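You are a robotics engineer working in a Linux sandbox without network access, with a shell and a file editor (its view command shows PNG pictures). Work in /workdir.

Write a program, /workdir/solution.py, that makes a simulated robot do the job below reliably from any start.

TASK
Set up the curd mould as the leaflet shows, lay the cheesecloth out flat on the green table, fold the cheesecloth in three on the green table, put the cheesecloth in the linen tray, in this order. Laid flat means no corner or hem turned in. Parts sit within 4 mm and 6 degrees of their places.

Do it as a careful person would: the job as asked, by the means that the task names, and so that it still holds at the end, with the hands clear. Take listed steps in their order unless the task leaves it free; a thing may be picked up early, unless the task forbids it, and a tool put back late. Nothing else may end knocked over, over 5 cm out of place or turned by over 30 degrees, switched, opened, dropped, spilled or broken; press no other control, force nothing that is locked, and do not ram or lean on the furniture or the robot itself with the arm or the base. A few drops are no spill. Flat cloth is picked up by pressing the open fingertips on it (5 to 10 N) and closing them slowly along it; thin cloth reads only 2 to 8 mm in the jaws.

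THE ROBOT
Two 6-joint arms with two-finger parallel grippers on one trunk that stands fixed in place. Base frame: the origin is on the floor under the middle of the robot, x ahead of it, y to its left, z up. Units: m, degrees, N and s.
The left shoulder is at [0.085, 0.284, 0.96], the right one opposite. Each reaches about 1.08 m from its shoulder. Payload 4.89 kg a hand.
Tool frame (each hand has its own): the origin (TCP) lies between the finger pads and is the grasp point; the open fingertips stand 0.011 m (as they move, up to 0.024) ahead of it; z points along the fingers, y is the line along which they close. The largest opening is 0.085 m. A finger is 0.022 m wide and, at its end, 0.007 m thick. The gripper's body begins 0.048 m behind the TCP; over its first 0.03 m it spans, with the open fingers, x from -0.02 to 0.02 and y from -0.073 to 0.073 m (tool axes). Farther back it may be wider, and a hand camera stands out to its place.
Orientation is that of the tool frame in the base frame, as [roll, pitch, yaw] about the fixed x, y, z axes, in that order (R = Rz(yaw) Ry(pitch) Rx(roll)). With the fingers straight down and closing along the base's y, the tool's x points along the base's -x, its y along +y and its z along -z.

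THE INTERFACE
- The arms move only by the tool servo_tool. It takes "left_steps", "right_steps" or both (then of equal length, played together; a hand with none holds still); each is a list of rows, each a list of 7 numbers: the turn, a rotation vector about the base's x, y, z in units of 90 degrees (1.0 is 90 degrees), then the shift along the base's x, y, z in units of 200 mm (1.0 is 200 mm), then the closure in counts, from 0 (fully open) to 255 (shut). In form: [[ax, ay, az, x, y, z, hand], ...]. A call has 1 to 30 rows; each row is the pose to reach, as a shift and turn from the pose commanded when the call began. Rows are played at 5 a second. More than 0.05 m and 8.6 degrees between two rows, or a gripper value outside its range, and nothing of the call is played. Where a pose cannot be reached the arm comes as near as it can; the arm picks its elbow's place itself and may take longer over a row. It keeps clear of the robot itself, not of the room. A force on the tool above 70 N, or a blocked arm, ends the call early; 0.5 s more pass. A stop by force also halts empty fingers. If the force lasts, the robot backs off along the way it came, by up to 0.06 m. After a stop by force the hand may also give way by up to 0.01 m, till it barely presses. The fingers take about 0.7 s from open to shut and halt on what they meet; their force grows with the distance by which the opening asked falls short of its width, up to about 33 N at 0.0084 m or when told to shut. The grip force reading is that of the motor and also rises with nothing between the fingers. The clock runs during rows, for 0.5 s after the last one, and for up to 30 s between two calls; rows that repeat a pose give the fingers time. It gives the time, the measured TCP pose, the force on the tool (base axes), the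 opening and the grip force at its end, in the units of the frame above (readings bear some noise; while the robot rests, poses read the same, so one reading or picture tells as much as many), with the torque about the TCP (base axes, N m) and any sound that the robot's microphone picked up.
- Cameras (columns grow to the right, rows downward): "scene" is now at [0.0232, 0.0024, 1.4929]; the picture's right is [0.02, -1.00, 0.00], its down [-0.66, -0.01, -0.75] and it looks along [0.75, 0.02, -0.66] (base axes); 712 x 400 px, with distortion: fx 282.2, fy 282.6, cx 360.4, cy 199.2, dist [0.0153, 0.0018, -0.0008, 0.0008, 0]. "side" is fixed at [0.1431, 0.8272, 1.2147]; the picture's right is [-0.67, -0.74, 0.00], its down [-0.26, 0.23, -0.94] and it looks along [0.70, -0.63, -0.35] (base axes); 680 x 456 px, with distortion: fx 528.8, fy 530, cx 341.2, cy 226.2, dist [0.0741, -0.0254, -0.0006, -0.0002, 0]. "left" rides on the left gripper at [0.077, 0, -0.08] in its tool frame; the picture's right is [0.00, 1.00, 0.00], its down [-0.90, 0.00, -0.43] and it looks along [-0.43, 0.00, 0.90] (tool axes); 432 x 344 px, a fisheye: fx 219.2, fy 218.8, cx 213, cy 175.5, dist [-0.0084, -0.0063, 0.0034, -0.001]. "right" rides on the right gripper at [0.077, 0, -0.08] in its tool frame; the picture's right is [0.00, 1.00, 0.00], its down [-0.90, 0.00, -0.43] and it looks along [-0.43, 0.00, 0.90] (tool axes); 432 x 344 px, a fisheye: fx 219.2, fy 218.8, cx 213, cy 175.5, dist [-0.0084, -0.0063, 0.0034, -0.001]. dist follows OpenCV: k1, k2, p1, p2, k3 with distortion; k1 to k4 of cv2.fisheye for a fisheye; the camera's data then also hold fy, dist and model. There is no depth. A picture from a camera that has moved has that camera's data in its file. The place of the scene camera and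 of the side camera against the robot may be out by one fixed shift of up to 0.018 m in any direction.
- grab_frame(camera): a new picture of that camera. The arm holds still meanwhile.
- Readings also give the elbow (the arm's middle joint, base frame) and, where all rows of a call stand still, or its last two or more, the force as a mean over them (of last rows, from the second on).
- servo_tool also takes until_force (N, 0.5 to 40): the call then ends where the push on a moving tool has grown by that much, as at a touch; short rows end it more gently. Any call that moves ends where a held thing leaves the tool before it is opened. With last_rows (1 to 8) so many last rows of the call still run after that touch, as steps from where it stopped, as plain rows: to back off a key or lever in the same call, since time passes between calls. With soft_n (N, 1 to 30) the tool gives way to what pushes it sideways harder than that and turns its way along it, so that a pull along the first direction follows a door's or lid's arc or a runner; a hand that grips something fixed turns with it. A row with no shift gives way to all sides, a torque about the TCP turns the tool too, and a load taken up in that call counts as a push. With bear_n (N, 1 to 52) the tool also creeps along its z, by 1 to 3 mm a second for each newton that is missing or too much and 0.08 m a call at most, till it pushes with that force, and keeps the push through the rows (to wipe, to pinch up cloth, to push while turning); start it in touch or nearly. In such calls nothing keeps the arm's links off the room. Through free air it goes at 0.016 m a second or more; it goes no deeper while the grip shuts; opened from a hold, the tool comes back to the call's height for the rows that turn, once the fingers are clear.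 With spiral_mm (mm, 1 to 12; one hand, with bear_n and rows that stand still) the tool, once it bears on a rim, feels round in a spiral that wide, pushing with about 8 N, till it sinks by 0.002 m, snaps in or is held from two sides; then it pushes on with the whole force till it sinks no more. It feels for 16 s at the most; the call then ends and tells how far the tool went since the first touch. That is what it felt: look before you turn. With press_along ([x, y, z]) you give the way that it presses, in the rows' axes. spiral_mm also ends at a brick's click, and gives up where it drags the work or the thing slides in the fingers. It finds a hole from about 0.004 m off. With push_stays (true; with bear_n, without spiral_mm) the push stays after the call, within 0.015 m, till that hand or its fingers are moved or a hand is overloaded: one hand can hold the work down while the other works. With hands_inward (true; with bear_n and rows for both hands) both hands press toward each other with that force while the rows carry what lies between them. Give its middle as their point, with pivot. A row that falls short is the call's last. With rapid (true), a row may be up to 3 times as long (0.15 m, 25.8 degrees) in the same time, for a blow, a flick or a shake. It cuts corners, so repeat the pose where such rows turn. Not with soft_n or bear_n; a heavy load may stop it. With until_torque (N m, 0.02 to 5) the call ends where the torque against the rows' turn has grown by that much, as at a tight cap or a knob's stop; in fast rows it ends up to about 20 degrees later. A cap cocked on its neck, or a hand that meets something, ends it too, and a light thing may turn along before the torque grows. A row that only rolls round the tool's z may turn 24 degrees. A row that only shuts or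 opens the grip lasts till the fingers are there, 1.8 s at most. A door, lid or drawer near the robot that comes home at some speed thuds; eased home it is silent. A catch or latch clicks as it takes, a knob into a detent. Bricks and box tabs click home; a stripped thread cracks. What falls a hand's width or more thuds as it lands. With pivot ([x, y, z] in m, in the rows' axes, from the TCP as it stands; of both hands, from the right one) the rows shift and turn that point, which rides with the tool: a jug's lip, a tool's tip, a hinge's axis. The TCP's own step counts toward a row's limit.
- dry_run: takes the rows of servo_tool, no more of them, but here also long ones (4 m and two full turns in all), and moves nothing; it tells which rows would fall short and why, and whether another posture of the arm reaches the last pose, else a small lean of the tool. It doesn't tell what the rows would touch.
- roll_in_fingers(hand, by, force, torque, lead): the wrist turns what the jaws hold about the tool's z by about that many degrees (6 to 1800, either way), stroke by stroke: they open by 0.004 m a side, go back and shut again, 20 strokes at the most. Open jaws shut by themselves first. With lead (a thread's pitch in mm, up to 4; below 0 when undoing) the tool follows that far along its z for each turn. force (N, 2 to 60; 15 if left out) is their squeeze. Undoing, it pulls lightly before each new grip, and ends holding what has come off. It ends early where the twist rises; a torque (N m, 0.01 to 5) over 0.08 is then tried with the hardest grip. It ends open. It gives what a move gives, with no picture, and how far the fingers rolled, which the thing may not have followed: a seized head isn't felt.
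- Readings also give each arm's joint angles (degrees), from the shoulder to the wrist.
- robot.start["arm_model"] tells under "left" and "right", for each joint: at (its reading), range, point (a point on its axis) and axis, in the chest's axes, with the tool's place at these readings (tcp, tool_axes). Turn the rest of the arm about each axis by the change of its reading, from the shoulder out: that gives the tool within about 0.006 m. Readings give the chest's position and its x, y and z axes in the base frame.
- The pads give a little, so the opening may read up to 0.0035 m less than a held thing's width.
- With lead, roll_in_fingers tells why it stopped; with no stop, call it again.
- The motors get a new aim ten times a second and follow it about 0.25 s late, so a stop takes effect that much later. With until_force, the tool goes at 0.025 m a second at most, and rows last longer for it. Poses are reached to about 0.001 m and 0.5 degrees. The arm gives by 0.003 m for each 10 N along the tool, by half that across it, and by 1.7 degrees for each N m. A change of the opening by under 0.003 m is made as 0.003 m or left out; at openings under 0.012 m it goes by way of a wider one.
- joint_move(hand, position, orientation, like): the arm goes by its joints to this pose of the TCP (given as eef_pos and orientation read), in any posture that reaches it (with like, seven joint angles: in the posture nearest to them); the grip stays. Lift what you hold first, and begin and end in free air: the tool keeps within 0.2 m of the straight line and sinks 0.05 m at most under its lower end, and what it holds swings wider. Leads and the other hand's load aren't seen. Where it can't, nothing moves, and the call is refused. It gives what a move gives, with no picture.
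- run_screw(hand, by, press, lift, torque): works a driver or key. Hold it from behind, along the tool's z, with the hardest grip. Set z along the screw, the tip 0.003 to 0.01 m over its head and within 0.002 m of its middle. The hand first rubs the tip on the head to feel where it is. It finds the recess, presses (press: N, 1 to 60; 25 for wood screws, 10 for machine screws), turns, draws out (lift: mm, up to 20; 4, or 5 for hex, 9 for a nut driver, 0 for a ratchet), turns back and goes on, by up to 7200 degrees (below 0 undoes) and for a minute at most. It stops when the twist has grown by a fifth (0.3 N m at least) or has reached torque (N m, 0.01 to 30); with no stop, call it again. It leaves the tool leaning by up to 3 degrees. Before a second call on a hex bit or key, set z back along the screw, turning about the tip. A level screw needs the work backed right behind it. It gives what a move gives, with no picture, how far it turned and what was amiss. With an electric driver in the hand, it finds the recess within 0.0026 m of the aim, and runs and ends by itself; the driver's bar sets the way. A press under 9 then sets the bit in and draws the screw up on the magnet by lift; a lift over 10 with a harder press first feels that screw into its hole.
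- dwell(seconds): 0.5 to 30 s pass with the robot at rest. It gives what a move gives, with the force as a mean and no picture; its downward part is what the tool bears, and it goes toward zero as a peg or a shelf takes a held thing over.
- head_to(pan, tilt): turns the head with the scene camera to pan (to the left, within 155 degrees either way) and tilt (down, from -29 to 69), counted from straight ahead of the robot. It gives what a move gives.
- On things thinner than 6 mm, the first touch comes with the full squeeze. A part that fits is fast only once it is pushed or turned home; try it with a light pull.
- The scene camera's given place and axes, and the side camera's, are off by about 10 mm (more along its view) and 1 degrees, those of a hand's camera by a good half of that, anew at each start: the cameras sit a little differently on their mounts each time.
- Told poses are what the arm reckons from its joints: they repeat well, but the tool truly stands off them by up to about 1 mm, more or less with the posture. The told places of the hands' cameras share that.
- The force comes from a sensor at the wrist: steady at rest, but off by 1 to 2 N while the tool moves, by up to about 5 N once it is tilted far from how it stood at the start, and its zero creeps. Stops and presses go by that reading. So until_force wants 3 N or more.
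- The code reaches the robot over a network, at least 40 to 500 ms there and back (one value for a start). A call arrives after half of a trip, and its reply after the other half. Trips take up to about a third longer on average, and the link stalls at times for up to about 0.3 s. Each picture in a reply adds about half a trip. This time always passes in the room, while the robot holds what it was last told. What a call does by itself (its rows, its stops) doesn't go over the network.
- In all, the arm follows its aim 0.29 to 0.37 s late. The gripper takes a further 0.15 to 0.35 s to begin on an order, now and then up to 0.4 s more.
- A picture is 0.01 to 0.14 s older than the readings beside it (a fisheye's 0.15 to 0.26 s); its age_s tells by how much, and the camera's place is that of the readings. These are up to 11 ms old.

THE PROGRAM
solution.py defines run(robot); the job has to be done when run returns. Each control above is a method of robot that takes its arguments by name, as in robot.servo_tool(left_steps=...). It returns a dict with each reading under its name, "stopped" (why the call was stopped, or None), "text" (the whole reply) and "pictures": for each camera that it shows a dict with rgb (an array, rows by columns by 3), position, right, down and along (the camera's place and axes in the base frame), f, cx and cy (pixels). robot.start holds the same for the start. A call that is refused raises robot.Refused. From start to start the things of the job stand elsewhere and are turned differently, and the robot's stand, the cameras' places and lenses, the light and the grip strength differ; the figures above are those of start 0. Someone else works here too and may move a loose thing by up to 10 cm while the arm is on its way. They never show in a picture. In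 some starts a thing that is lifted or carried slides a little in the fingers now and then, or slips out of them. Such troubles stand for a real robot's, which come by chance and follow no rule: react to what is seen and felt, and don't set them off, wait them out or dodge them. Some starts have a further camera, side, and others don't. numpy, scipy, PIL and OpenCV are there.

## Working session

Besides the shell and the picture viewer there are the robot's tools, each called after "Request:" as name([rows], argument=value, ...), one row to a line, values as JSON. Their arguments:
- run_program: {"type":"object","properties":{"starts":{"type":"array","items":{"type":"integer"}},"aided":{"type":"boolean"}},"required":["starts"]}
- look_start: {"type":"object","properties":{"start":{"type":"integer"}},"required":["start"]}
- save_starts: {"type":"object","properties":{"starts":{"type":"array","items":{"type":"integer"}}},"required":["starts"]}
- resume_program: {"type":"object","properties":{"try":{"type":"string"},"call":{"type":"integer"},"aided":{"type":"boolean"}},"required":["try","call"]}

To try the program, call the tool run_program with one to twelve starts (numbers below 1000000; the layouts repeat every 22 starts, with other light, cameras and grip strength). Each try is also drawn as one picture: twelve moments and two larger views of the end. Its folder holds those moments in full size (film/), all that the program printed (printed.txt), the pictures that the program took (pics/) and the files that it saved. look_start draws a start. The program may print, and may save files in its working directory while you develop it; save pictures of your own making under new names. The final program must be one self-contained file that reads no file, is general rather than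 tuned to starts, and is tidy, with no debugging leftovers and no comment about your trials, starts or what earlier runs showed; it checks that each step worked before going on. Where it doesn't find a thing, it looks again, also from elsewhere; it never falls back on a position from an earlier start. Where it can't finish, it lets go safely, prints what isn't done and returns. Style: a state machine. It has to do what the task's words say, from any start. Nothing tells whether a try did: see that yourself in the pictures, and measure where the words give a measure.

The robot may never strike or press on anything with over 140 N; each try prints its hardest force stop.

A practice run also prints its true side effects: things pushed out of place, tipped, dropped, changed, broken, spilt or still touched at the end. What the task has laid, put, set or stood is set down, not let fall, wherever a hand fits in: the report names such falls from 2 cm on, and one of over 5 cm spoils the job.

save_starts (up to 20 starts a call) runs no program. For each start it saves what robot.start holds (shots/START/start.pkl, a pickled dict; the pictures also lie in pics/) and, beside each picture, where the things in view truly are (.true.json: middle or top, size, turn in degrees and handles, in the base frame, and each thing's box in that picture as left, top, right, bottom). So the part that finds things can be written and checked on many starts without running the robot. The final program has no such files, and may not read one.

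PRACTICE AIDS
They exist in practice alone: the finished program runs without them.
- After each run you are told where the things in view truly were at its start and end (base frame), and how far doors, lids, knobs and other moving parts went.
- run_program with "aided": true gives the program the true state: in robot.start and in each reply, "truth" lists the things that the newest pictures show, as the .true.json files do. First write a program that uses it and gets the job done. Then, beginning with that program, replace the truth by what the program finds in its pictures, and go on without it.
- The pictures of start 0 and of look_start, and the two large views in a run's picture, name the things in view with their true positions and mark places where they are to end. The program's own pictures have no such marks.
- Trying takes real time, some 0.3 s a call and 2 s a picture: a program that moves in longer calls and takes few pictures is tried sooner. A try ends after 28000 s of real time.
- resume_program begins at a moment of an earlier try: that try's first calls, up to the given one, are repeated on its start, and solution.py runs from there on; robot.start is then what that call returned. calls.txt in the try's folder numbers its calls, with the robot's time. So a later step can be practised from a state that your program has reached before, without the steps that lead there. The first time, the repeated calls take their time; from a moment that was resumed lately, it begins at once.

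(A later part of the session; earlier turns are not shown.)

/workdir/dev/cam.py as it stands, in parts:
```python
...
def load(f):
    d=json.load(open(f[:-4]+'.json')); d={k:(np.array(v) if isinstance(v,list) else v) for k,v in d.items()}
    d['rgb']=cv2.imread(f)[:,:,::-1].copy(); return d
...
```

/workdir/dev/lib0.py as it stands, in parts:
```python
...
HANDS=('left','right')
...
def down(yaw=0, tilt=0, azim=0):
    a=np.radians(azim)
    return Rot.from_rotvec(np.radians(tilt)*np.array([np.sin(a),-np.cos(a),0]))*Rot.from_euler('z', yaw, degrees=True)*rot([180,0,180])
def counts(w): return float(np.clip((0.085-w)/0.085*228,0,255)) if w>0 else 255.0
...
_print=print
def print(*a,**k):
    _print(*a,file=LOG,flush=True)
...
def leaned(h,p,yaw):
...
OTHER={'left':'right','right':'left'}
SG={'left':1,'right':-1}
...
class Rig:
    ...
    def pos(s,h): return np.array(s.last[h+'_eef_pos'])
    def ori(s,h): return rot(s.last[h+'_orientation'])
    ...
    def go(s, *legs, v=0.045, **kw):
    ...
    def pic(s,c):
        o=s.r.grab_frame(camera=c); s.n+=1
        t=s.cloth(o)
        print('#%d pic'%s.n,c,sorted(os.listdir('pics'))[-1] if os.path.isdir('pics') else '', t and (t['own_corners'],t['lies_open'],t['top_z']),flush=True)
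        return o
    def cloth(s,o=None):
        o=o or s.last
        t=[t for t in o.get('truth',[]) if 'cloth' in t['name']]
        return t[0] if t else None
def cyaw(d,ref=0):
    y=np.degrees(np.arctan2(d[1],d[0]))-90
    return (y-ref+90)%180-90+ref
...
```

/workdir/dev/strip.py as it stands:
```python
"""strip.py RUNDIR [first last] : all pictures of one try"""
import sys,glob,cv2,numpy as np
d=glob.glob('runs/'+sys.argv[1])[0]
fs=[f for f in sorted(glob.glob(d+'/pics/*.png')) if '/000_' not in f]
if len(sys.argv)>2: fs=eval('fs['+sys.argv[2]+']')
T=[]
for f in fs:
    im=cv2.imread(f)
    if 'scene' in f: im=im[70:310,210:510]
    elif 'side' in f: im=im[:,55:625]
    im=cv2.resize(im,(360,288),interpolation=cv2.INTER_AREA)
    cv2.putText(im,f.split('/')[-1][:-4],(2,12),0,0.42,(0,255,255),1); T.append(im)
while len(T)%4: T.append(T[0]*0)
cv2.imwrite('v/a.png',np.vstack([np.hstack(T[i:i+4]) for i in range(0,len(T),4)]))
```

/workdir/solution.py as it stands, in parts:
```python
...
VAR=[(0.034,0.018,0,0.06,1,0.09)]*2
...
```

View /workdir/v/a.png

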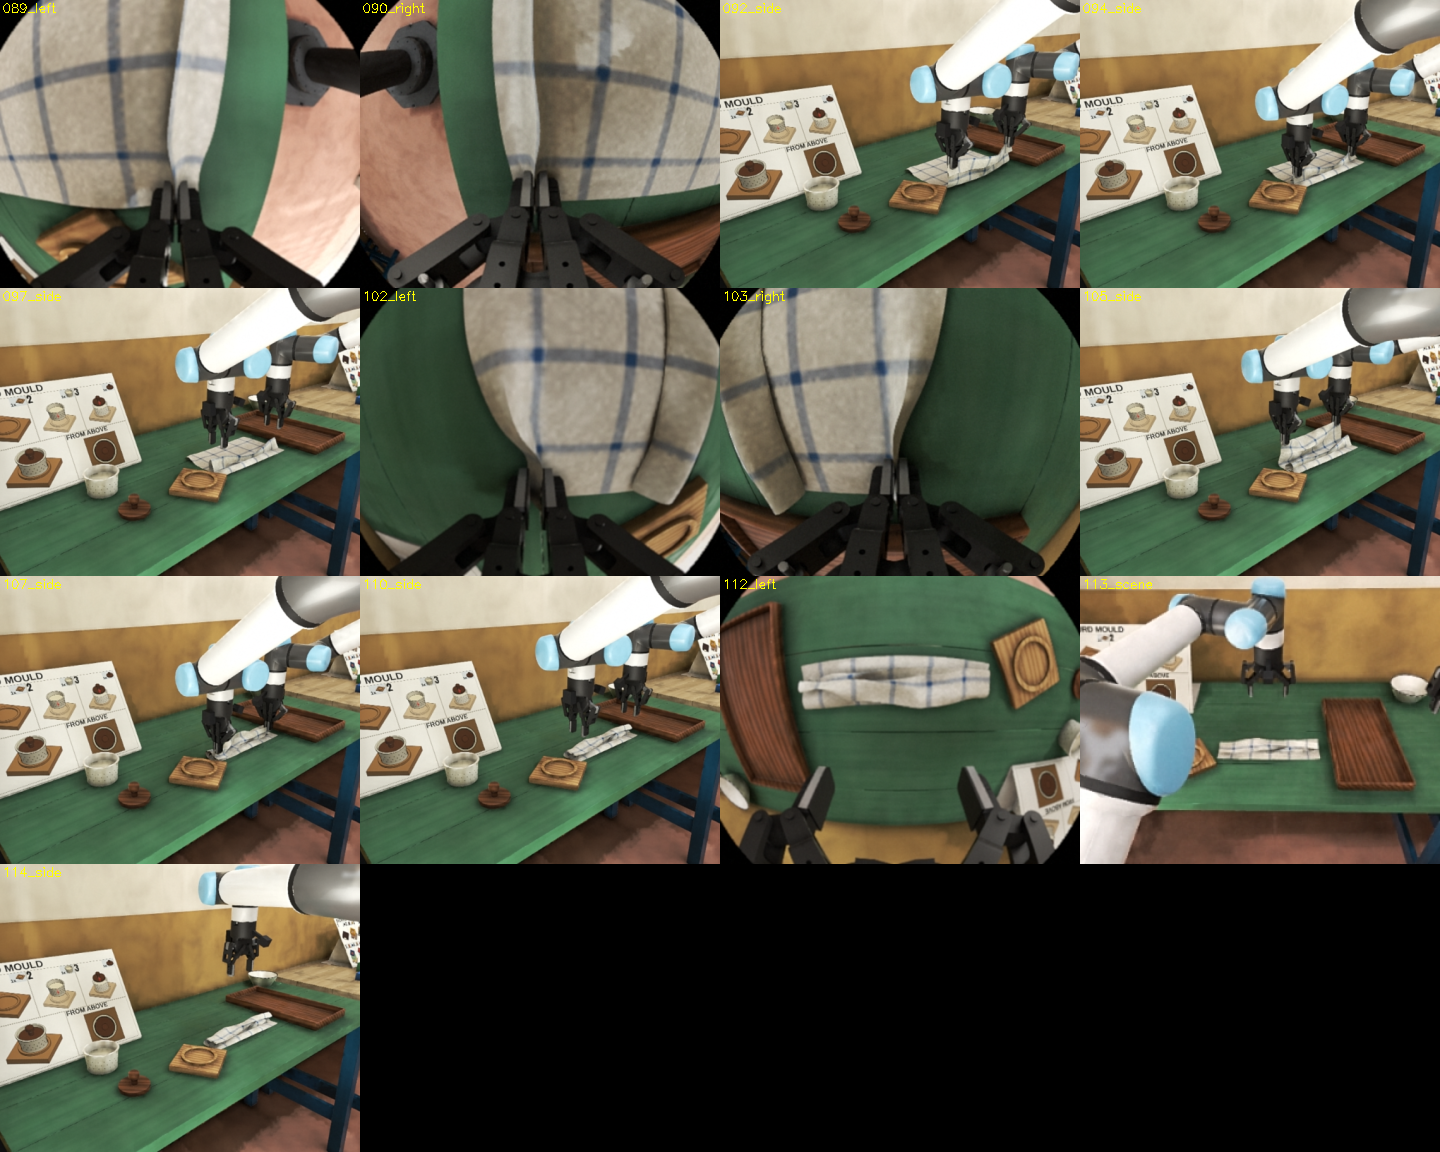

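```bash
cd /workdir; cat > dev/e13.py <<'EOF'
def run(robot):
    b=Rig(robot); L=0.316
    oc=np.array(b.cloth(b.pic('left'))['own_corners'])
    def pose(h,xy,z,yaw):
        p=np.r_[xy,z]; R=leaned(h,p+[0,0,0.03],yaw); return (np.r_[xy-0.023*R.as_matrix()[:2,2],z],R)
    def fold(ks,ko,frac,var,short,zend):
        A=dict(zip(HANDS,oc[list(ks),:2])); B=dict(zip(HANDS,oc[list(ko),:2]))
        P={};u={};Y={};M={};W={};E={}
        for h,(du,dt,ang,w,endturn) in zip(HANDS,var):
            u[h]=(B[h]-A[h])/np.linalg.norm(B[h]-A[h]); t=A[OTHER[h]]-A[h]; t/=np.linalg.norm(t)
            d=np.cos(np.radians(ang))*u[h]+np.sin(np.radians(ang))*t
            P[h]=A[h]+du*u[h]+dt*t; Y[h]=cyaw(d,60*SG[h]); W[h]=w
            E[h]=endturn*np.sign(u[h][0]*t[1]-u[h][1]*t[0])   # + : tail swings outward
        at=lambda z:{h:pose(h,P[h],z,Y[h]) for h in HANDS}
        b.go({h:(*v,counts(W[h])) for h,v in at(0.86).items()},at(0.80),{**at(0.766),'v':0.02})
        b.go({**{h:() for h in HANDS},'n':3},bear_n=7,press_along=[0,0,-1])
        b.go({**{h:(None,None,255.) for h in HANDS},'n':6},bear_n=7,press_along=[0,0,-1])
        b.pic('left');o=b.pic('right'); c=np.array(b.cloth(o)['own_corners'])
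        _print([(b.last[h+'_width'],b.last[h+'_grip_force'],np.round(c[k]-b.pos(h),3).tolist()) for h,k in zip(HANDS,ks)])
        if min(b.last[h+'_width'] for h in HANDS)<0.0009: return False
        legs=[]; D=frac*L-short
        for a in np.linspace(0,np.pi,15)[1:]:
            s=(1-np.cos(a))/2
            legs.append({h:pose(h,P[h]+u[h]*D*s+[0,-0.006*s*(h=='left')],0.772+0.06*np.sin(a)+(zend-0.772)*s,Y[h]+E[h]*a/np.pi) for h in HANDS})
        b.go(*legs); b.pic('side')
        b.go({h:(None,None,counts(0.035)) for h in HANDS},{h:(b.pos(h)+[0,0,0.06],) for h in HANDS})
        return True
    fold((3,2),(0,1),2/3,*VAR)
    b.go({'right':([0.6,-0.4,1.05],down(),0),'left':([0.76,0,0.95],down(),0)})
    b.pic('left');b.pic('side')
EOF
(cat dev/lib0.py; echo "VAR=([(0.02,0.02,45,0.045,90),(0.02,0.02,45,0.045,0)],0.045,0.795)"; cat dev/e13.py) > solution.py
```

```text
(no output)
```

Request:
resume_program(try="010_start0", call=60, aided=true)

```text
start 0: the program ran to its end; ended at 116 s after 9 calls; force stops 0; side effects: none; picture: runs/016_start0/film.png
truly, at the start (base frame, m): draining board middle [0.731, 0.243, 0.753], turned 31.0 degrees; white curd mould middle [0.887, 0.454, 0.769], turned -78.0 degrees; wooden follower middle [0.749, 0.444, 0.762], turned -129.0 degrees; cheesecloth middle [0.844, 0.016, 0.759], its own corners [[0.807, -0.012, 0.741], [0.858, -0.083, 0.742], [0.817, 0.095, 0.758], [0.823, 0.095, 0.741]], 19% lying open; green table top [0.875, 0.05, 0.74], turned -90.0 degrees; cheese tray top [0.825, -0.3, 0.746], turned -90.0 degrees; linen tray middle [0.825, -0.3, 0.755], turned -90.0 degrees; leaflet middle [1.064, 0.48, 0.873], turned -90.0 degrees
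truly, at the end (base frame, m): draining board middle [0.731, 0.243, 0.753], turned 31.0 degrees; white curd mould middle [0.887, 0.454, 0.769], turned -78.0 degrees; wooden follower middle [0.749, 0.444, 0.762], turned -129.0 degrees; cheesecloth middle [0.751, 0.009, 0.741], its own corners [[0.901, 0.164, 0.741], [0.906, -0.139, 0.741], [0.604, -0.147, 0.741], [0.611, 0.156, 0.741]], 98% lying open; green table top [0.875, 0.05, 0.74], turned -90.0 degrees; cheese tray top [0.825, -0.3, 0.746], turned -90.0 degrees; linen tray middle [0.825, -0.3, 0.755], turned -90.0 degrees
[(0.002, 24.0, [-0.005, 0.003, -0.026]), (0.0, 9.8, [-0.003, -0.002, -0.025])]
```

```bash
cd /workdir; (cat dev/lib0.py; echo "VAR=([(0.004,0.034,90,0.06,0),(0.004,0.034,90,0.06,0)],0.03,0.795)"; cat dev/e13.py) > solution.py
```

```text
(no output)
```

Request:
resume_program(try="010_start0", call=60, aided=true)

```text
start 0: the program ran to its end; ended at 120 s after 12 calls; force stops 0; side effects: none; picture: runs/017_start0/film.png
truly, at the start (base frame, m): draining board middle [0.731, 0.243, 0.753], turned 31.0 degrees; white curd mould middle [0.887, 0.454, 0.769], turned -78.0 degrees; wooden follower middle [0.749, 0.444, 0.762], turned -129.0 degrees; cheesecloth middle [0.844, 0.016, 0.759], its own corners [[0.807, -0.012, 0.741], [0.858, -0.083, 0.742], [0.817, 0.095, 0.758], [0.823, 0.095, 0.741]], 19% lying open; green table top [0.875, 0.05, 0.74], turned -90.0 degrees; cheese tray top [0.825, -0.3, 0.746], turned -90.0 degrees; linen tray middle [0.825, -0.3, 0.755], turned -90.0 degrees; leaflet middle [1.064, 0.48, 0.873], turned -90.0 degrees
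truly, at the end (base frame, m): draining board middle [0.731, 0.243, 0.753], turned 31.0 degrees; white curd mould middle [0.887, 0.454, 0.769], turned -78.0 degrees; wooden follower middle [0.749, 0.444, 0.762], turned -129.0 degrees; cheesecloth middle [0.756, 0.005, 0.741], its own corners [[0.912, 0.151, 0.741], [0.905, -0.152, 0.741], [0.592, -0.139, 0.741], [0.622, 0.17, 0.741]], 97% lying open; green table top [0.875, 0.05, 0.74], turned -90.0 degrees; cheese tray top [0.825, -0.3, 0.746], turned -90.0 degrees; linen tray middle [0.825, -0.3, 0.755], turned -90.0 degrees
[(0.004, 11.4, [-0.005, 0.006, -0.025]), (0.008, 18.6, [-0.003, -0.008, -0.026])]
```

```bash
cd /workdir; cat > dev/last.py <<'EOF'
"""last.py N run1 run2 ... : last N pictures of each run dir, one row each"""
import sys,glob,cv2,numpy as np
n=int(sys.argv[1]); rows=[]; W=1440//n; H=W*4//5
for r in sys.argv[2:]:
  for d in sorted(glob.glob('runs/'+r+'*')):
    T=[]
    for f in sorted(glob.glob(d+'/pics/*.png'))[-n:]:
        im=cv2.imread(f)
        if 'scene' in f: im=im[110:290,245:470]
        elif 'side' in f: im=im[110:370,250:575]
        im=cv2.resize(im,(W,H),interpolation=cv2.INTER_AREA)
        cv2.putText(im,d[5:]+' '+f.split('/')[-1][:-4],(2,12),0,0.42,(0,255,255),1); T.append(im)
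    rows.append(np.hstack(T))
cv2.imwrite('v/a.png',np.vstack(rows))
EOF
for r in 016 017; do cut -c1-200 runs/${r}_start0/log.txt; done; python dev/last.py 5 016 017
```

```text
#1 pic left 083_left.png ([[0.91, 0.152, 0.741], [0.918, -0.148, 0.741], [0.602, -0.154, 0.741], [0.612, 0.163, 0.744]], 0.98, 0.754)
#2 play t=102.8 real=12 left [0.6338, 0.1413, 0.7664] F[0.5, -0.5, 0.4] w0.0493 gf0 right [0.6233, -0.134, 0.7656] F[-0.1, -0.2, 0.0] w0.0495 gf0 
#3 play t=104.2 real=18 left [0.634, 0.1411, 0.7622] F[-1.2, 0.5, 6.9] w0.0495 gf1 right [0.6233, -0.1334, 0.7621] F[-1.5, -0.4, 9.9] w0.0500 gf2 
#4 play t=112.5 real=56 left [0.6338, 0.1406, 0.7656] F[-0.8, -1.7, 6.9] w0.0020 gf24 right [0.6233, -0.1331, 0.7652] F[-1.1, -0.5, 6.9] w0.0000 gf10 
#5 pic left 088_left.png ([[0.901, 0.164, 0.741], [0.906, -0.139, 0.741], [0.62, -0.135, 0.74], [0.629, 0.144, 0.74]], 0.96, 0.76)
#6 pic right 089_right.png ([[0.901, 0.164, 0.741], [0.906, -0.139, 0.741], [0.62, -0.135, 0.74], [0.629, 0.144, 0.74]], 0.96, 0.76)
#7 play t=115.5 real=69 left [0.7595, 0.0006, 0.9459] F[-0.5, -0.1, 0.6] w0.0853 gf0 right [0.599, -0.4004, 1.0464] F[0.0, -0.1, 0.2] w0.0853 gf0 
#8 pic left 091_left.png ([[0.901, 0.164, 0.741], [0.906, -0.139, 0.741], [0.604, -0.147, 0.741], [0.611, 0.156, 0.741]], 0.98, 0.759)
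#9 pic side 092_side.png ([[0.901, 0.164, 0.741], [0.906, -0.139, 0.741], [0.604, -0.147, 0.741], [0.611, 0.156, 0.741]], 0.98, 0.759)
#1 pic left 083_left.png ([[0.91, 0.152, 0.741], [0.918, -0.148, 0.741], [0.602, -0.154, 0.741], [0.612, 0.163, 0.744]], 0.98, 0.754)
#2 play t=102.8 real=8 left [0.6171, 0.1275, 0.7667] F[0.4, -0.6, 0.3] w0.0628 gf0 right [0.6074, -0.1197, 0.7659] F[0.2, -0.1, 0.6] w0.0625 gf0 
#3 play t=104.2 real=13 left [0.6172, 0.1275, 0.7599] F[-0.6, -0.2, 2.2] w0.0628 gf0 right [0.6075, -0.1194, 0.7599] F[0.1, 0.0, 2.0] w0.0628 gf0 
#4 play t=112.7 real=47 left [0.6176, 0.1235, 0.7655] F[-0.8, -13.5, 8.3] w0.0040 gf11 right [0.6072, -0.1157, 0.7667] F[-0.5, 12.9, 6.2] w0.0080 gf19 
#5 pic left 088_left.png ([[0.911, 0.15, 0.741], [0.908, -0.152, 0.741], [0.604, -0.124, 0.741], [0.613, 0.129, 0.74]], 0.92, 0.76)
#6 pic right 089_right.png ([[0.911, 0.15, 0.741], [0.908, -0.152, 0.741], [0.604, -0.124, 0.741], [0.613, 0.129, 0.74]], 0.92, 0.76)
#7 play t=114.5 real=61 left [0.6253, 0.1328, 0.7976] F[-0.8, -0.4, 0.4] w0.0020 gf6 right [0.6185, -0.1246, 0.7983] F[0.2, 0.0, 0.0] w0.0000 gf26 stopped in row 3 (right hand): the held thing left th
#8 pic side 091_side.png ([[0.912, 0.151, 0.741], [0.905, -0.152, 0.741], [0.592, -0.139, 0.741], [0.648, 0.137, 0.763]], 0.95, 0.789)
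#9 play t=116.7 real=68 left [0.6252, 0.133, 0.8569] F[-0.3, -0.2, 0.0] w0.0400 gf0 right [0.6185, -0.1244, 0.858] F[0.1, 0.1, -0.2] w0.0400 gf0 
#10 play t=119.2 real=71 left [0.7597, -0.0004, 0.9508] F[0.5, 0.0, 0.8] w0.0853 gf0 right [0.5997, -0.4003, 1.0509] F[0.2, 0.0, -0.2] w0.0848 gf0 
#11 pic left 095_left.png ([[0.912, 0.151, 0.741], [0.905, -0.152, 0.741], [0.592, -0.139, 0.741], [0.622, 0.17, 0.741]], 0.97, 0.755)
#12 pic side 096_side.png ([[0.912, 0.151, 0.741], [0.905, -0.152, 0.741], [0.592, -0.139, 0.741], [0.622, 0.17, 0.741]], 0.97, 0.755)
```

View /workdir/v/a.png

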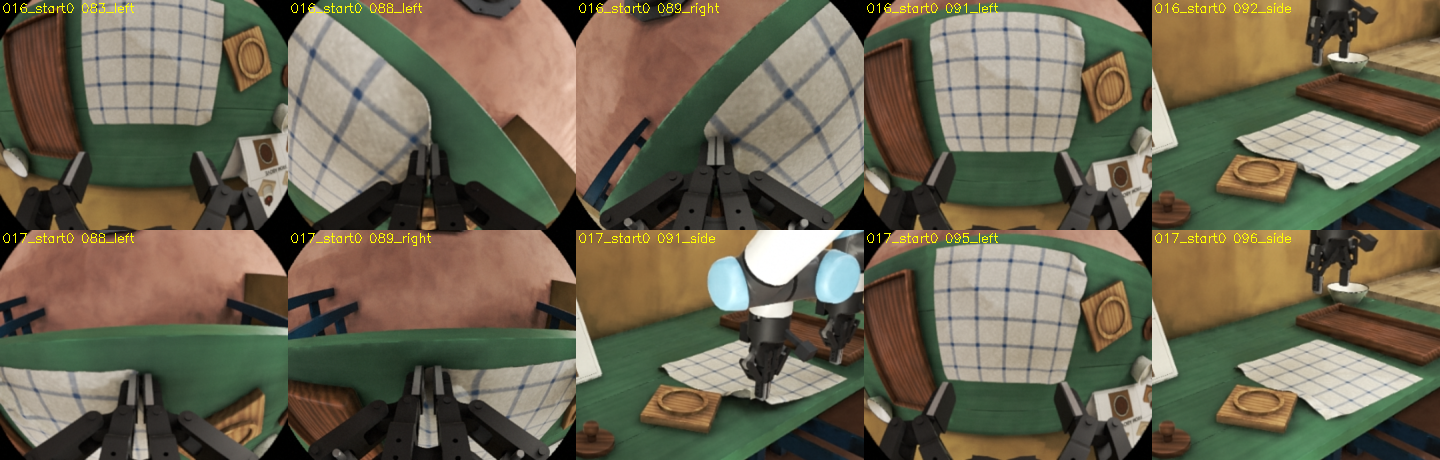

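```bash
cd /workdir; python - <<'EOF'
import json,glob
for n in range(20):
    f=sorted(glob.glob(f'shots/{n}/pics/*scene*.true.json') or glob.glob(f'shots/{n}/*scene*.true.json'))[0]
    T=json.load(open(f)); T=T if isinstance(T,list) else T.get('things',T)
    d={t['name']:t for t in T}
    g=lambda k,a='centre':d[k].get(a) if k in d else None
    print(n,g('green table','top'),'board',g('draining board'),g('draining board','yaw'),'mould',g('white curd mould'),'fol',g('wooden follower'),'cloth',g('cheesecloth'))
EOF
cat > dev/e14.py <<'EOF'
def run(robot):
    b=Rig(robot); L=0.316
    oc=np.array(b.cloth(b.pic('left'))['own_corners'])
    def pose(h,xy,z,yaw):
        p=np.r_[xy,z]; R=leaned(h,p+[0,0,0.03],yaw); return (np.r_[xy-0.023*R.as_matrix()[:2,2],z],R)
    A={'left':oc[3,:2],'right':oc[0,:2]}; B={'left':oc[2,:2],'right':oc[1,:2]}
    P={};u={}
    for h in HANDS:
        u[h]=(B[h]-A[h])/np.linalg.norm(B[h]-A[h]); t=A[OTHER[h]]-A[h]; t/=np.linalg.norm(t)
        P[h]=A[h]+(B[h]-A[h])/3+0.02*t
    at=lambda z:{h:pose(h,P[h],z,0) for h in HANDS}
    b.go({'left':([0.62,0.15,0.95],down()),'right':([0.85,-0.15,0.95],down())},{h:(*v,counts(0.065)) for h,v in at(0.86).items()},at(0.80),{**at(0.762),'v':0.02})
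    b.go({**{h:() for h in HANDS},'n':3},bear_n=7,press_along=[0,0,-1])
    b.go({**{h:(None,None,255.) for h in HANDS},'n':8},bear_n=7,press_along=[0,0,-1])
    b.pic('left');b.pic('right');b.pic('side')
    if min(b.last[h+'_width'] for h in HANDS)<0.0009: return
    legs=[]; D=0.15
    for a in np.linspace(0,np.pi,15)[1:]:
        s=(1-np.cos(a))/2
        legs.append({h:pose(h,P[h]+u[h]*D*s,0.768+0.065*np.sin(a)+0.012*s,0) for h in HANDS})
    b.go(*legs[:7]); b.pic('side'); b.go(*legs[7:]); b.pic('side')
    b.go({h:(None,None,counts(0.045)) for h in HANDS},{h:(b.pos(h)+[0,0,0.06],) for h in HANDS})
    b.pic('side')
    b.go({'right':([0.6,-0.4,1.05],down(),0),'left':([0.62,0.1,0.95],down(),0)},{'left':([0.80,-0.05,0.97],down(),0)})
    b.pic('left');b.pic('side')
EOF
cat dev/lib0.py dev/e14.py > solution.py
```

```text
0 [0.875, 0.05, 0.74] board [0.731, 0.243, 0.753] 31.0 mould [0.887, 0.454, 0.769] fol [0.749, 0.444, 0.762] cloth [0.844, 0.016, 0.759]
1 None board [0.782, 0.137, 0.753] 11.0 mould [0.85, 0.415, 0.769] fol [0.67, 0.398, 0.762] cloth [0.842, -0.098, 0.765]
2 [0.875, -0.05, 0.74] board [0.836, 0.204, 0.753] 157.0 mould [0.814, 0.483, 0.769] fol [0.728, 0.359, 0.762] cloth [0.866, -0.111, 0.763]
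3 [0.875, -0.05, 0.74] board [0.822, 0.184, 0.753] 149.0 mould [0.838, 0.501, 0.769] fol [0.851, 0.351, 0.762] cloth [0.88, -0.06, 0.767]
4 [0.875, 0.05, 0.74] board [0.828, 0.323, 0.753] -127.0 mould [0.892, 0.504, 0.769] fol [0.745, 0.538, 0.762] cloth [0.856, 0.017, 0.767]
5 [0.875, 0.0, 0.74] board [0.855, 0.275, 0.753] -90.0 mould [0.823, 0.419, 0.769] fol [0.686, 0.178, 0.762] cloth [0.798, 0.008, 0.762]
6 [0.875, 0.0, 0.74] board [0.82, 0.232, 0.753] 97.0 mould [0.868, 0.405, 0.769] fol [0.722, 0.391, 0.762] cloth [0.903, -0.052, 0.77]
7 None board [0.801, 0.2, 0.753] 104.0 mould [0.894, 0.427, 0.769] fol [0.703, 0.457, 0.762] cloth [0.809, -0.016, 0.765]
8 [0.875, 0.2, 0.74] board [0.773, 0.402, 0.753] 50.0 mould [0.832, 0.68, 0.769] fol [0.691, 0.604, 0.762] cloth [0.807, 0.15, 0.766]
9 [0.875, -0.1, 0.74] board [0.734, 0.157, 0.753] 156.0 mould [0.868, 0.35, 0.769] fol [0.68, 0.341, 0.762] cloth [0.815, -0.152, 0.762]
10 [0.875, 0.0, 0.74] board [0.76, 0.181, 0.753] 87.0 mould [0.833, 0.452, 0.769] fol [0.691, 0.371, 0.762] cloth [0.851, 0.013, 0.765]
11 [0.875, 0.05, 0.74] board [0.745, 0.308, 0.753] -97.0 mould [0.862, 0.515, 0.769] fol [0.689, 0.489, 0.762] cloth [0.908, 0.031, 0.766]
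12 [0.875, -0.1, 0.74] board [0.868, 0.191, 0.753] 169.0 mould [0.681, 0.229, 0.769] fol [0.771, 0.368, 0.762] cloth [0.822, -0.112, 0.758]
13 [0.875, -0.1, 0.74] board [0.794, 0.133, 0.753] -101.0 mould [0.809, 0.364, 0.769] fol [0.688, 0.355, 0.762] cloth [0.89, -0.047, 0.767]
14 [0.875, 0.0, 0.74] board [0.721, 0.244, 0.753] 109.0 mould [0.881, 0.366, 0.769] fol [0.658, 0.414, 0.762] cloth [0.857, 0.0, 0.759]
15 [0.875, -0.05, 0.74] board [0.806, 0.179, 0.753] -15.0 mould [0.856, 0.431, 0.769] fol [0.707, 0.385, 0.762] cloth [0.842, -0.088, 0.764]
16 None board [0.841, 0.338, 0.753] 3.0 mould [0.839, 0.562, 0.769] fol [0.673, 0.376, 0.762] cloth [0.765, 0.104, 0.765]
17 [0.875, -0.1, 0.74] board [0.798, 0.134, 0.753] -90.0 mould [0.865, 0.333, 0.769] fol [0.74, 0.416, 0.762] cloth [0.833, -0.132, 0.764]
18 [0.875, -0.05, 0.74] board [0.783, 0.132, 0.753] 96.0 mould [0.869, 0.338, 0.769] fol [0.742, 0.317, 0.762] cloth [0.873, -0.1, 0.764]
19 [0.875, -0.1, 0.74] board [0.834, 0.163, 0.753] -82.0 mould [0.824, 0.439, 0.769] fol [0.683, 0.345, 0.762] cloth [0.818, -0.101, 0.764]
```

Request:
resume_program(try="010_start0", call=60, aided=true)

```text
start 0: the program ran to its end; ended at 123 s after 16 calls; force stops 0; side effects: none; picture: runs/018_start0/film.png
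truly, at the start (base frame, m): draining board middle [0.731, 0.243, 0.753], turned 31.0 degrees; white curd mould middle [0.887, 0.454, 0.769], turned -78.0 degrees; wooden follower middle [0.749, 0.444, 0.762], turned -129.0 degrees; cheesecloth middle [0.844, 0.016, 0.759], its own corners [[0.807, -0.012, 0.741], [0.858, -0.083, 0.742], [0.817, 0.095, 0.758], [0.823, 0.095, 0.741]], 19% lying open; green table top [0.875, 0.05, 0.74], turned -90.0 degrees; cheese tray top [0.825, -0.3, 0.746], turned -90.0 degrees; linen tray middle [0.825, -0.3, 0.755], turned -90.0 degrees; leaflet middle [1.064, 0.48, 0.873], turned -90.0 degrees
truly, at the end (base frame, m): draining board middle [0.731, 0.243, 0.753], turned 31.0 degrees; white curd mould middle [0.887, 0.454, 0.769], turned -78.0 degrees; wooden follower middle [0.749, 0.444, 0.762], turned -129.0 degrees; cheesecloth middle [0.757, -0.082, 0.745], its own corners [[0.915, -0.044, 0.759], [0.904, -0.127, 0.741], [0.596, -0.129, 0.741], [0.614, -0.041, 0.743]], 34% lying open; green table top [0.875, 0.05, 0.74], turned -90.0 degrees; cheese tray top [0.825, -0.3, 0.746], turned -90.0 degrees; linen tray middle [0.825, -0.3, 0.755], turned -90.0 degrees
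```

```bash
cd /workdir; cut -c1-260 runs/018_start0/log.txt; python dev/strip.py '018_start0' '-8:'; tail -1 runs/018_start0/calls.txt
```

```text
#1 pic left 083_left.png ([[0.91, 0.152, 0.741], [0.918, -0.148, 0.741], [0.602, -0.154, 0.741], [0.612, 0.163, 0.744]], 0.98, 0.754)
#2 play t=104.0 real=11 left [0.6312, 0.0553, 0.7629] F[0.1, -0.3, 1.1] w0.0675 gf0 right [0.8878, 0.0521, 0.7626] F[0.4, 0.1, 1.2] w0.0673 gf0 
#3 play t=105.3 real=17 left [0.631, 0.0551, 0.7581] F[-1.5, 0.4, 5.8] w0.0685 gf1 right [0.8877, 0.0531, 0.7599] F[-0.2, -0.4, 5.5] w0.0675 gf1 
#4 play t=109.3 real=38 left [0.6316, 0.0545, 0.7698] F[-1.3, -2.3, 12.6] w0.0080 gf23 right [0.8874, 0.0536, 0.7672] F[0.8, 1.0, 6.1] w0.0020 gf30 
#5 pic left 088_left.png ([[0.919, 0.13, 0.741], [0.912, -0.13, 0.741], [0.598, -0.127, 0.741], [0.618, 0.136, 0.744]], 0.86, 0.762)
#6 pic right 089_right.png ([[0.919, 0.13, 0.741], [0.912, -0.13, 0.741], [0.598, -0.127, 0.741], [0.618, 0.136, 0.744]], 0.86, 0.762)
#7 pic side 090_side.png ([[0.919, 0.13, 0.741], [0.912, -0.13, 0.741], [0.598, -0.127, 0.741], [0.618, 0.136, 0.744]], 0.86, 0.762)
#8 play t=112.2 real=60 left [0.6265, -0.0176, 0.8331] F[4.0, 0.1, 0.6] w0.0025 gf5 right [0.8897, -0.0231, 0.8346] F[-4.0, 0.0, 0.3] w0.0020 gf30 
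#9 pic side 093_side.png ([[0.915, 0.004, 0.741], [0.904, -0.134, 0.741], [0.59, -0.121, 0.741], [0.624, 0.018, 0.751]], 0.45, 0.826)
#10 play t=114.6 real=79 left [0.6253, -0.094, 0.7823] F[5.7, 0.0, 5.4] w0.0027 gf6 right [0.8963, -0.0967, 0.7811] F[-5.7, 0.0, 0.6] w0.0020 gf29 
#11 pic side 095_side.png ([[0.912, -0.039, 0.767], [0.903, -0.127, 0.741], [0.595, -0.126, 0.741], [0.615, -0.043, 0.746]], 0.34, 0.773)
#12 play t=118.2 real=100 left [0.623, -0.0932, 0.8394] F[-0.1, -0.8, 0.5] w0.0493 gf0 right [0.8988, -0.0973, 0.8406] F[0.3, 0.1, -0.1] w0.0488 gf0 
#13 pic side 098_side.png ([[0.915, -0.044, 0.759], [0.904, -0.127, 0.741], [0.596, -0.129, 0.741], [0.614, -0.041, 0.743]], 0.34, 0.769)
#14 play t=122.8 real=109 left [0.8001, -0.0502, 0.9693] F[-0.7, 0.0, 0.7] w0.0853 gf0 right [0.5997, -0.3996, 1.0499] F[0.0, -0.1, -0.1] w0.0848 gf0 
#15 pic left 100_left.png ([[0.915, -0.044, 0.759], [0.904, -0.127, 0.741], [0.596, -0.129, 0.741], [0.614, -0.041, 0.743]], 0.34, 0.769)
#16 pic side 101_side.png ([[0.915, -0.044, 0.759], [0.904, -0.127, 0.741], [0.596, -0.129, 0.741], [0.614, -0.041, 0.743]], 0.34, 0.769)
76 123.2 s grab_frame
```

View /workdir/v/a.png

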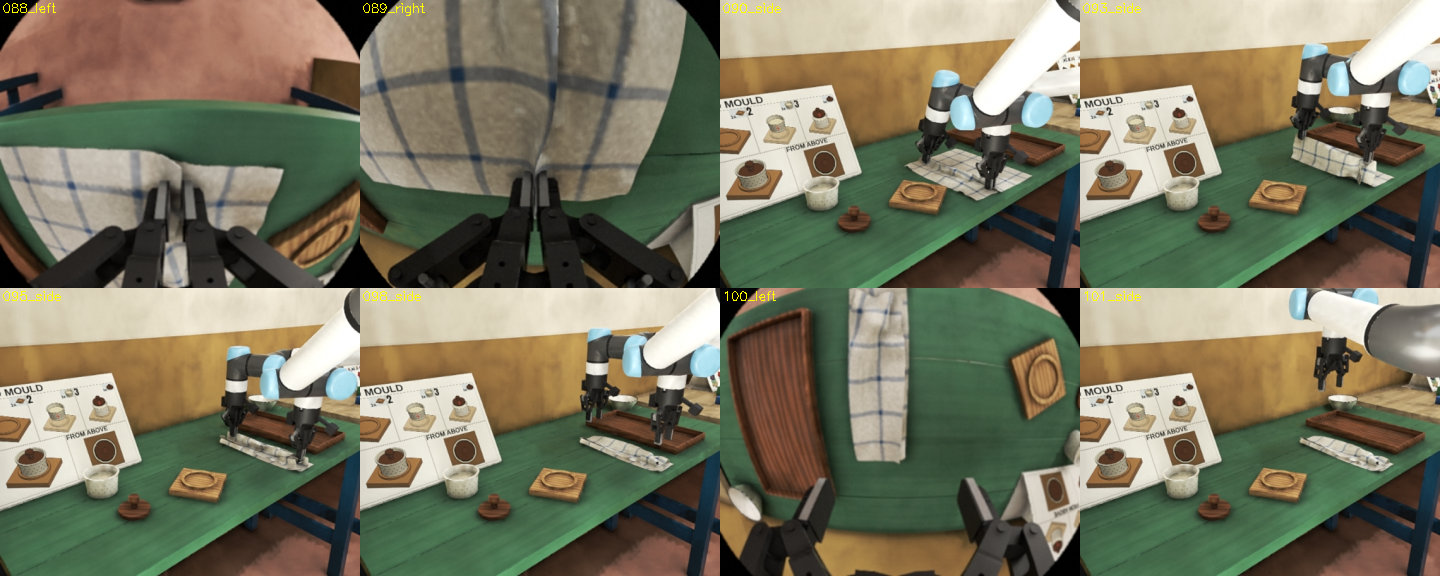

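```bash
cd /workdir; cat >> dev/lib0.py <<'EOF'
def dry(b,tg):
    a={}
    for h,(p,R) in tg.items():
        a[h+'_steps']=[[*map(float,(R*b.ori(h).inv()).as_rotvec()/(np.pi/2)),*map(float,(np.array(p)-b.pos(h))/0.2),b.g[h]]]
    try: return b.r.dry_run(**a)['text']
    except b.r.Refused as e: return 'REFUSED '+str(e)
EOF
cat > dev/e15.py <<'EOF'
def run(robot):
    b=Rig(robot); L=0.316
    oc=np.array(b.cloth(b.pic('left'))['own_corners'])
    near=oc[[2,3],:2]; far=oc[[0,1],:2]; w=0.065
    P={'left':np.array([near[:,0].min()+0.028,near[:,1].mean()]),'right':np.array([far[:,0].max()-0.028,far[:,1].mean()])}
    R={'left':down(-90,4,0),'right':down(-90)}; U={'left':np.array([1.,0]),'right':np.array([-1.,0])}
    at=lambda z,s=0,dx=0,dy=0:{h:(np.r_[P[h]+U[h]*s+[dx,dy],z],R[h]) for h in HANDS}
    b.go({'left':([0.62,0.1,0.95],down(-45)),'right':([0.85,-0.2,0.95],down(-45))},{h:(*v,counts(w)) for h,v in at(0.86).items()},at(0.80),{**at(0.765),'v':0.02})
    b.go({**{h:() for h in HANDS},'n':3},bear_n=7,press_along=[0,0,-1])
    b.pic('left');b.pic('right')
    b.go({**{h:(b.pos(h)+np.r_[U[h]*0.033,0],None,255.) for h in HANDS},'n':12},bear_n=7,press_along=[0,0,-1])
    b.pic('left');b.pic('right')
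    b.go({**at(0.84,0.033),'v':0.02}); b.pic('side'); b.pic('scene')
    for t in (0,15,30,40):
      for y in (-0.30,-0.36,-0.41):
        print(t,y,dry(b,{'left':([0.69,y,0.78],down(-90,t,-55)),'right':([0.89,y,0.78],down(-90))})[:600])
    dy=-0.28-P['left'][1]
    b.go({**at(0.84,0.033,0.05,dy),'v':0.03},{**at(0.78,0.033,0.05,dy),'v':0.02}); b.pic('side')
    b.go({**{h:(b.pos(h)-np.r_[U[h]*0.03,0],None,counts(0.06)) for h in HANDS},'n':8},{h:(b.pos(h)-np.r_[U[h]*0.03,-0.07],) for h in HANDS})
    b.pic('side')
    b.go({'left':([0.6,0.2,1.0],down(),0),'right':([0.85,-0.3,0.97],down(),0)})
    b.pic('right');b.pic('side')
EOF
cat dev/lib0.py dev/e15.py > solution.py
```

```text
(no output)
```

Request:
resume_program(try="018_start0", call=76, aided=true)

```text
start 0: the program ran to its end; ended at 149 s after 30 calls; force stops 0; side effects: none; picture: runs/019_start0/film.png
truly, at the start (base frame, m): draining board middle [0.731, 0.243, 0.753], turned 31.0 degrees; white curd mould middle [0.887, 0.454, 0.769], turned -78.0 degrees; wooden follower middle [0.749, 0.444, 0.762], turned -129.0 degrees; cheesecloth middle [0.844, 0.016, 0.759], its own corners [[0.807, -0.012, 0.741], [0.858, -0.083, 0.742], [0.817, 0.095, 0.758], [0.823, 0.095, 0.741]], 19% lying open; green table top [0.875, 0.05, 0.74], turned -90.0 degrees; cheese tray top [0.825, -0.3, 0.746], turned -90.0 degrees; linen tray middle [0.825, -0.3, 0.755], turned -90.0 degrees; leaflet middle [1.064, 0.48, 0.873], turned -90.0 degrees
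truly, at the end (base frame, m): draining board middle [0.731, 0.243, 0.753], turned 31.0 degrees; white curd mould middle [0.887, 0.454, 0.769], turned -78.0 degrees; wooden follower middle [0.749, 0.444, 0.762], turned -129.0 degrees; cheesecloth middle [0.804, -0.227, 0.755], its own corners [[0.934, -0.224, 0.757], [0.931, -0.194, 0.741], [0.631, -0.154, 0.741], [0.675, -0.2, 0.779]], 49% lying open; green table top [0.875, 0.05, 0.74], turned -90.0 degrees; cheese tray top [0.825, -0.3, 0.746], turned -90.0 degrees; linen tray middle [0.825, -0.3, 0.755], turned -90.0 degrees; enamel bowl middle [1.075, -0.52, 0.767], turned -90.0 degrees
```

```bash
cd /workdir; cut -c1-420 runs/019_start0/log.txt; python dev/strip.py '019_start0' '-11:'; tail -1 runs/019_start0/calls.txt
```

```text
#1 pic left 103_left.png ([[0.915, -0.044, 0.759], [0.904, -0.127, 0.741], [0.596, -0.129, 0.741], [0.614, -0.041, 0.743]], 0.34, 0.769)
#2 play t=127.9 real=113 left [0.6237, -0.0851, 0.7651] F[0.9, -0.5, 1.1] w0.0673 gf0 right [0.8868, -0.0856, 0.7649] F[0.0, -0.3, -0.1] w0.0668 gf0 
#3 play t=129.2 real=122 left [0.6241, -0.0847, 0.7598] F[-0.2, 0.8, 5.2] w0.0675 gf1 right [0.8873, -0.0853, 0.7592] F[0.0, -0.2, 4.8] w0.0673 gf1 
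#4 pic left 107_left.png ([[0.915, -0.044, 0.759], [0.903, -0.127, 0.741], [0.596, -0.129, 0.741], [0.614, -0.034, 0.745]], 0.34, 0.765)
#5 pic right 108_right.png ([[0.915, -0.044, 0.759], [0.903, -0.127, 0.741], [0.596, -0.129, 0.741], [0.614, -0.034, 0.745]], 0.34, 0.765)
#6 play t=133.4 real=160 left [0.6568, -0.0854, 0.7667] F[-1.3, -1.3, 5.5] w0.0025 gf11 right [0.8558, -0.0856, 0.7665] F[2.3, 0.0, 6.9] w0.0125 gf31 
#7 pic left 110_left.png ([[0.873, -0.045, 0.748], [0.892, -0.126, 0.741], [0.634, -0.118, 0.741], [0.658, -0.038, 0.781]], 0.25, 0.781)
#8 pic right 111_right.png ([[0.873, -0.045, 0.748], [0.892, -0.126, 0.741], [0.634, -0.118, 0.741], [0.658, -0.038, 0.781]], 0.25, 0.781)
#9 play t=135.5 real=181 left [0.6572, -0.0845, 0.8371] F[0.1, -1.0, -0.3] w0.0025 gf11 right [0.8526, -0.0857, 0.8362] F[-0.5, 0.1, -0.1] w0.0115 gf30 
#10 pic side 114_side.png ([[0.871, -0.049, 0.809], [0.907, -0.111, 0.741], [0.605, -0.123, 0.744], [0.667, -0.032, 0.844]], 0.27, 0.844)
#11 pic scene 115_scene.png ([[0.871, -0.049, 0.809], [0.907, -0.111, 0.741], [0.605, -0.123, 0.744], [0.667, -0.032, 0.844]], 0.27, 0.844)
0 -0.3 left hand would fall short: row 1 (row 1: joint 3 at its end (1 is at the shoulder); short by 0.035 m and 1.0 degrees; no clear posture reaches the last pose from here; it does with the tool turned by [-21.0, -21.0, 0.0] degrees about the base axes)
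0 -0.36 left hand would fall short: row 1 (row 1: joint 3 at its end (1 is at the shoulder); short by 0.091 m and 2.0 degrees; no clear posture reaches the last pose from here)
0 -0.41 left hand would fall short: row 1 (row 1: joint 3 at its end (1 is at the shoulder); short by 0.139 m and 2.0 degrees; no clear posture reaches the last pose from here)
15 -0.3 every row is in reach
15 -0.36 left hand would fall short: row 1 (row 1: joint 3 at its end (1 is at the shoulder); short by 0.024 m and 1.0 degrees; no clear posture reaches the last pose from here; it does with the tool turned by [-21.0, -21.0, 1.0] degrees about the base axes)
15 -0.41 left hand would fall short: row 1 (row 1: joint 3 at its end (1 is at the shoulder); short by 0.081 m and 3.0 degrees; no clear posture reaches the last pose from here)
30 -0.3 every row is in reach
30 -0.36 every row is in reach
30 -0.41 left hand would fall short: row 1 (row 1: joint 3 at its end (1 is at the shoulder); short by 0.01 m and 1.0 degrees; no clear posture reaches the last pose from here)
40 -0.3 every row is in reach
40 -0.36 every row is in reach
40 -0.41 every row is in reach
#12 play t=140.8 real=216 left [0.7001, -0.2546, 0.8393] F[-0.1, -0.3, -0.1] w0.0025 gf11 right [0.9037, -0.2795, 0.8391] F[-0.1, 0.2, -0.3] w0.0115 gf30 
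#13 pic side 129_side.png ([[0.914, -0.238, 0.811], [0.931, -0.194, 0.741], [0.638, -0.176, 0.751], [0.711, -0.202, 0.846]], 0.41, 0.846)
#14 play t=144.7 real=229 left [0.6698, -0.2559, 0.9097] F[0.2, -0.3, 0.5] w0.0633 gf0 right [0.9333, -0.2798, 0.9098] F[0.0, 0.3, 0.3] w0.0633 gf0 
#15 pic side 132_side.png ([[0.934, -0.224, 0.757], [0.931, -0.194, 0.741], [0.631, -0.154, 0.741], [0.675, -0.2, 0.779]], 0.49, 0.783)
#16 play t=148.1 real=236 left [0.5999, 0.2006, 0.9995] F[-0.2, -0.3, 0.9] w0.0853 gf0 right [0.8505, -0.3008, 0.9687] F[0.1, -0.4, -0.1] w0.0853 gf0 
#17 pic right 134_right.png ([[0.934, -0.224, 0.757], [0.931, -0.194, 0.741], [0.631, -0.154, 0.741], [0.675, -0.2, 0.779]], 0.49, 0.783)
#18 pic side 135_side.png ([[0.934, -0.224, 0.757], [0.931, -0.194, 0.741], [0.631, -0.154, 0.741], [0.675, -0.2, 0.779]], 0.49, 0.783)
106 148.5 s grab_frame
```

View /workdir/v/a.png

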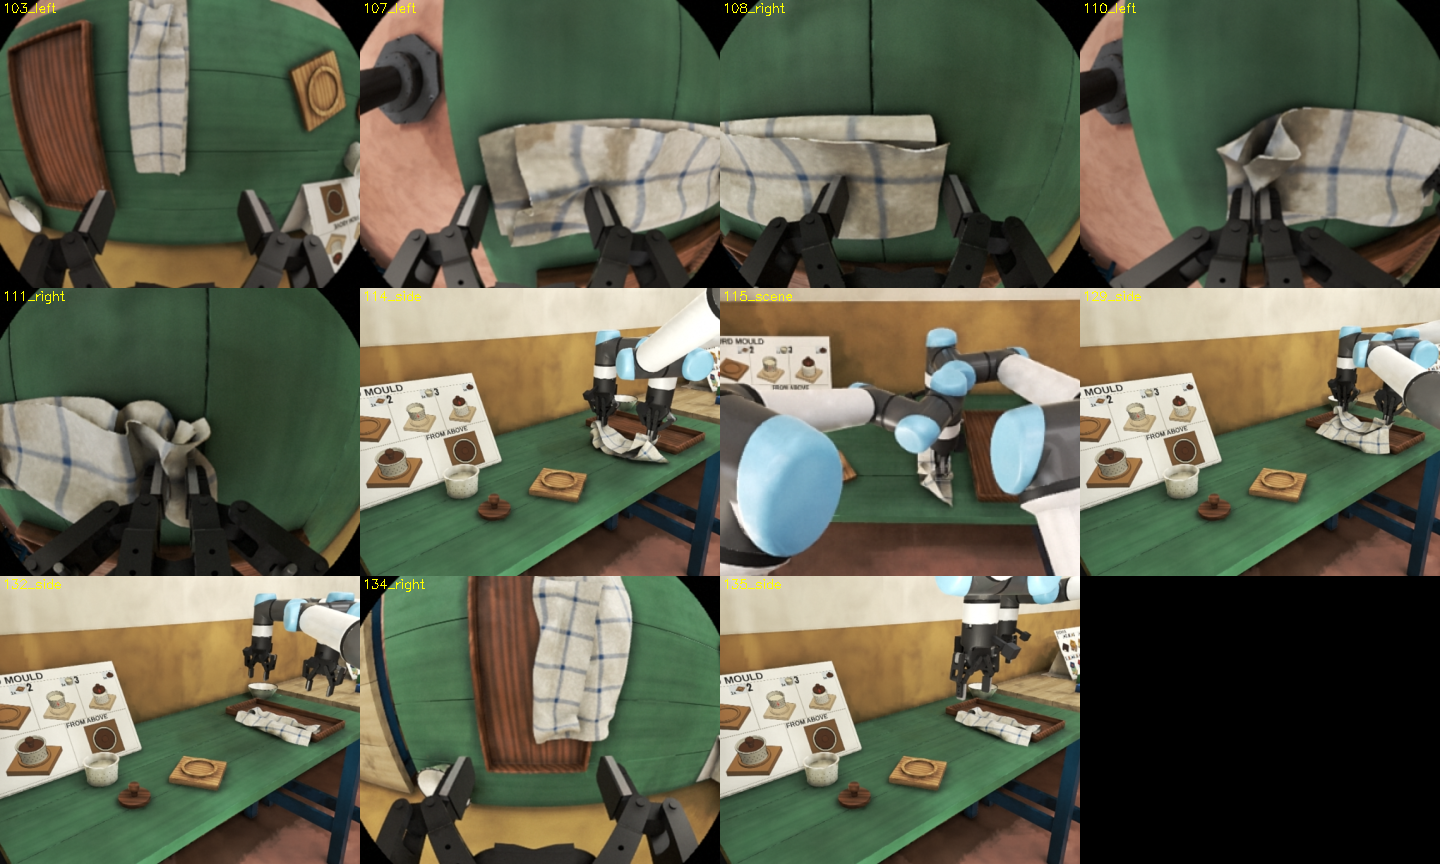

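```bash
cd /workdir; cat > dev/e16.py <<'EOF'
def run(robot):
    b=Rig(robot); L=0.316
    oc=np.array(b.cloth(b.pic('left'))['own_corners'])
    P={'left':np.array([0.645,-0.030-W['left']/2]),'right':np.array([0.865,-0.032-W['right']/2])}
    def at(z,dx=0,dy=0,t=0): return {h:(np.r_[P[h]+[dx,dy],z],down(0,t*(h=='left'),-60)) for h in HANDS}
    b.go({'left':([0.62,0.1,0.95],down()),'right':([0.85,-0.2,0.95],down())},{h:(*v,counts(W[h]-0.004)) for h,v in at(0.86).items()},at(0.80),{**at(0.765),'v':0.02})
    b.go({**{h:() for h in HANDS},'n':3},bear_n=7,press_along=[0,0,-1])
    b.pic('left');b.pic('right')
    b.go({**{h:(None,None,255.) for h in HANDS},'n':6},bear_n=7,press_along=[0,0,-1])
    b.pic('left');b.pic('right')
    b.go({**at(0.82,0,-0.02),'v':0.02},{**at(0.89,0,-0.05),'v':0.02}); b.pic('side'); b.pic('scene')
    dy=-0.33+0.055
    b.go({**at(0.89,0.05,dy,25),'v':0.03},{**at(0.84,0.05,dy,25),'v':0.02}); b.pic('side')
    b.go({**at(0.815,0.05,dy+0.04,25),'v':0.015},{**at(0.782,0.05,dy+0.075,25),'v':0.015}); b.pic('side')
    b.go({**{h:(b.pos(h)+[0,0.01,0],None,counts(0.045)) for h in HANDS},'n':3},{h:(b.pos(h)+[0,0.02,0.07],) for h in HANDS})
    b.go({'left':([0.6,0.2,1.0],down(),0),'right':([0.87,-0.3,0.97],down(),0)})
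    b.pic('right');b.pic('side')
EOF
(cat dev/lib0.py; echo "W={'left':0.055,'right':0.045}"; cat dev/e16.py) > solution.py
```

```text
(no output)
```

Request:
resume_program(try="018_start0", call=76, aided=true)

```text
start 0: the program ran to its end; ended at 153 s after 19 calls; force stops 0; side effects: none; picture: runs/020_start0/film.png
truly, at the start (base frame, m): draining board middle [0.731, 0.243, 0.753], turned 31.0 degrees; white curd mould middle [0.887, 0.454, 0.769], turned -78.0 degrees; wooden follower middle [0.749, 0.444, 0.762], turned -129.0 degrees; cheesecloth middle [0.844, 0.016, 0.759], its own corners [[0.807, -0.012, 0.741], [0.858, -0.083, 0.742], [0.817, 0.095, 0.758], [0.823, 0.095, 0.741]], 19% lying open; green table top [0.875, 0.05, 0.74], turned -90.0 degrees; cheese tray top [0.825, -0.3, 0.746], turned -90.0 degrees; linen tray middle [0.825, -0.3, 0.755], turned -90.0 degrees; leaflet middle [1.064, 0.48, 0.873], turned -90.0 degrees
truly, at the end (base frame, m): draining board middle [0.731, 0.243, 0.753], turned 31.0 degrees; white curd mould middle [0.887, 0.454, 0.769], turned -78.0 degrees; wooden follower middle [0.749, 0.444, 0.762], turned -129.0 degrees; cheesecloth middle [0.827, -0.274, 0.759], its own corners [[0.964, -0.226, 0.747], [0.952, -0.313, 0.747], [0.738, -0.171, 0.777], [0.679, -0.268, 0.747]], 35% lying open; green table top [0.875, 0.05, 0.74], turned -90.0 degrees; cheese tray top [0.825, -0.3, 0.746], turned -90.0 degrees; linen tray middle [0.825, -0.3, 0.755], turned -90.0 degrees; enamel bowl middle [1.075, -0.52, 0.767], turned -90.0 degrees
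```

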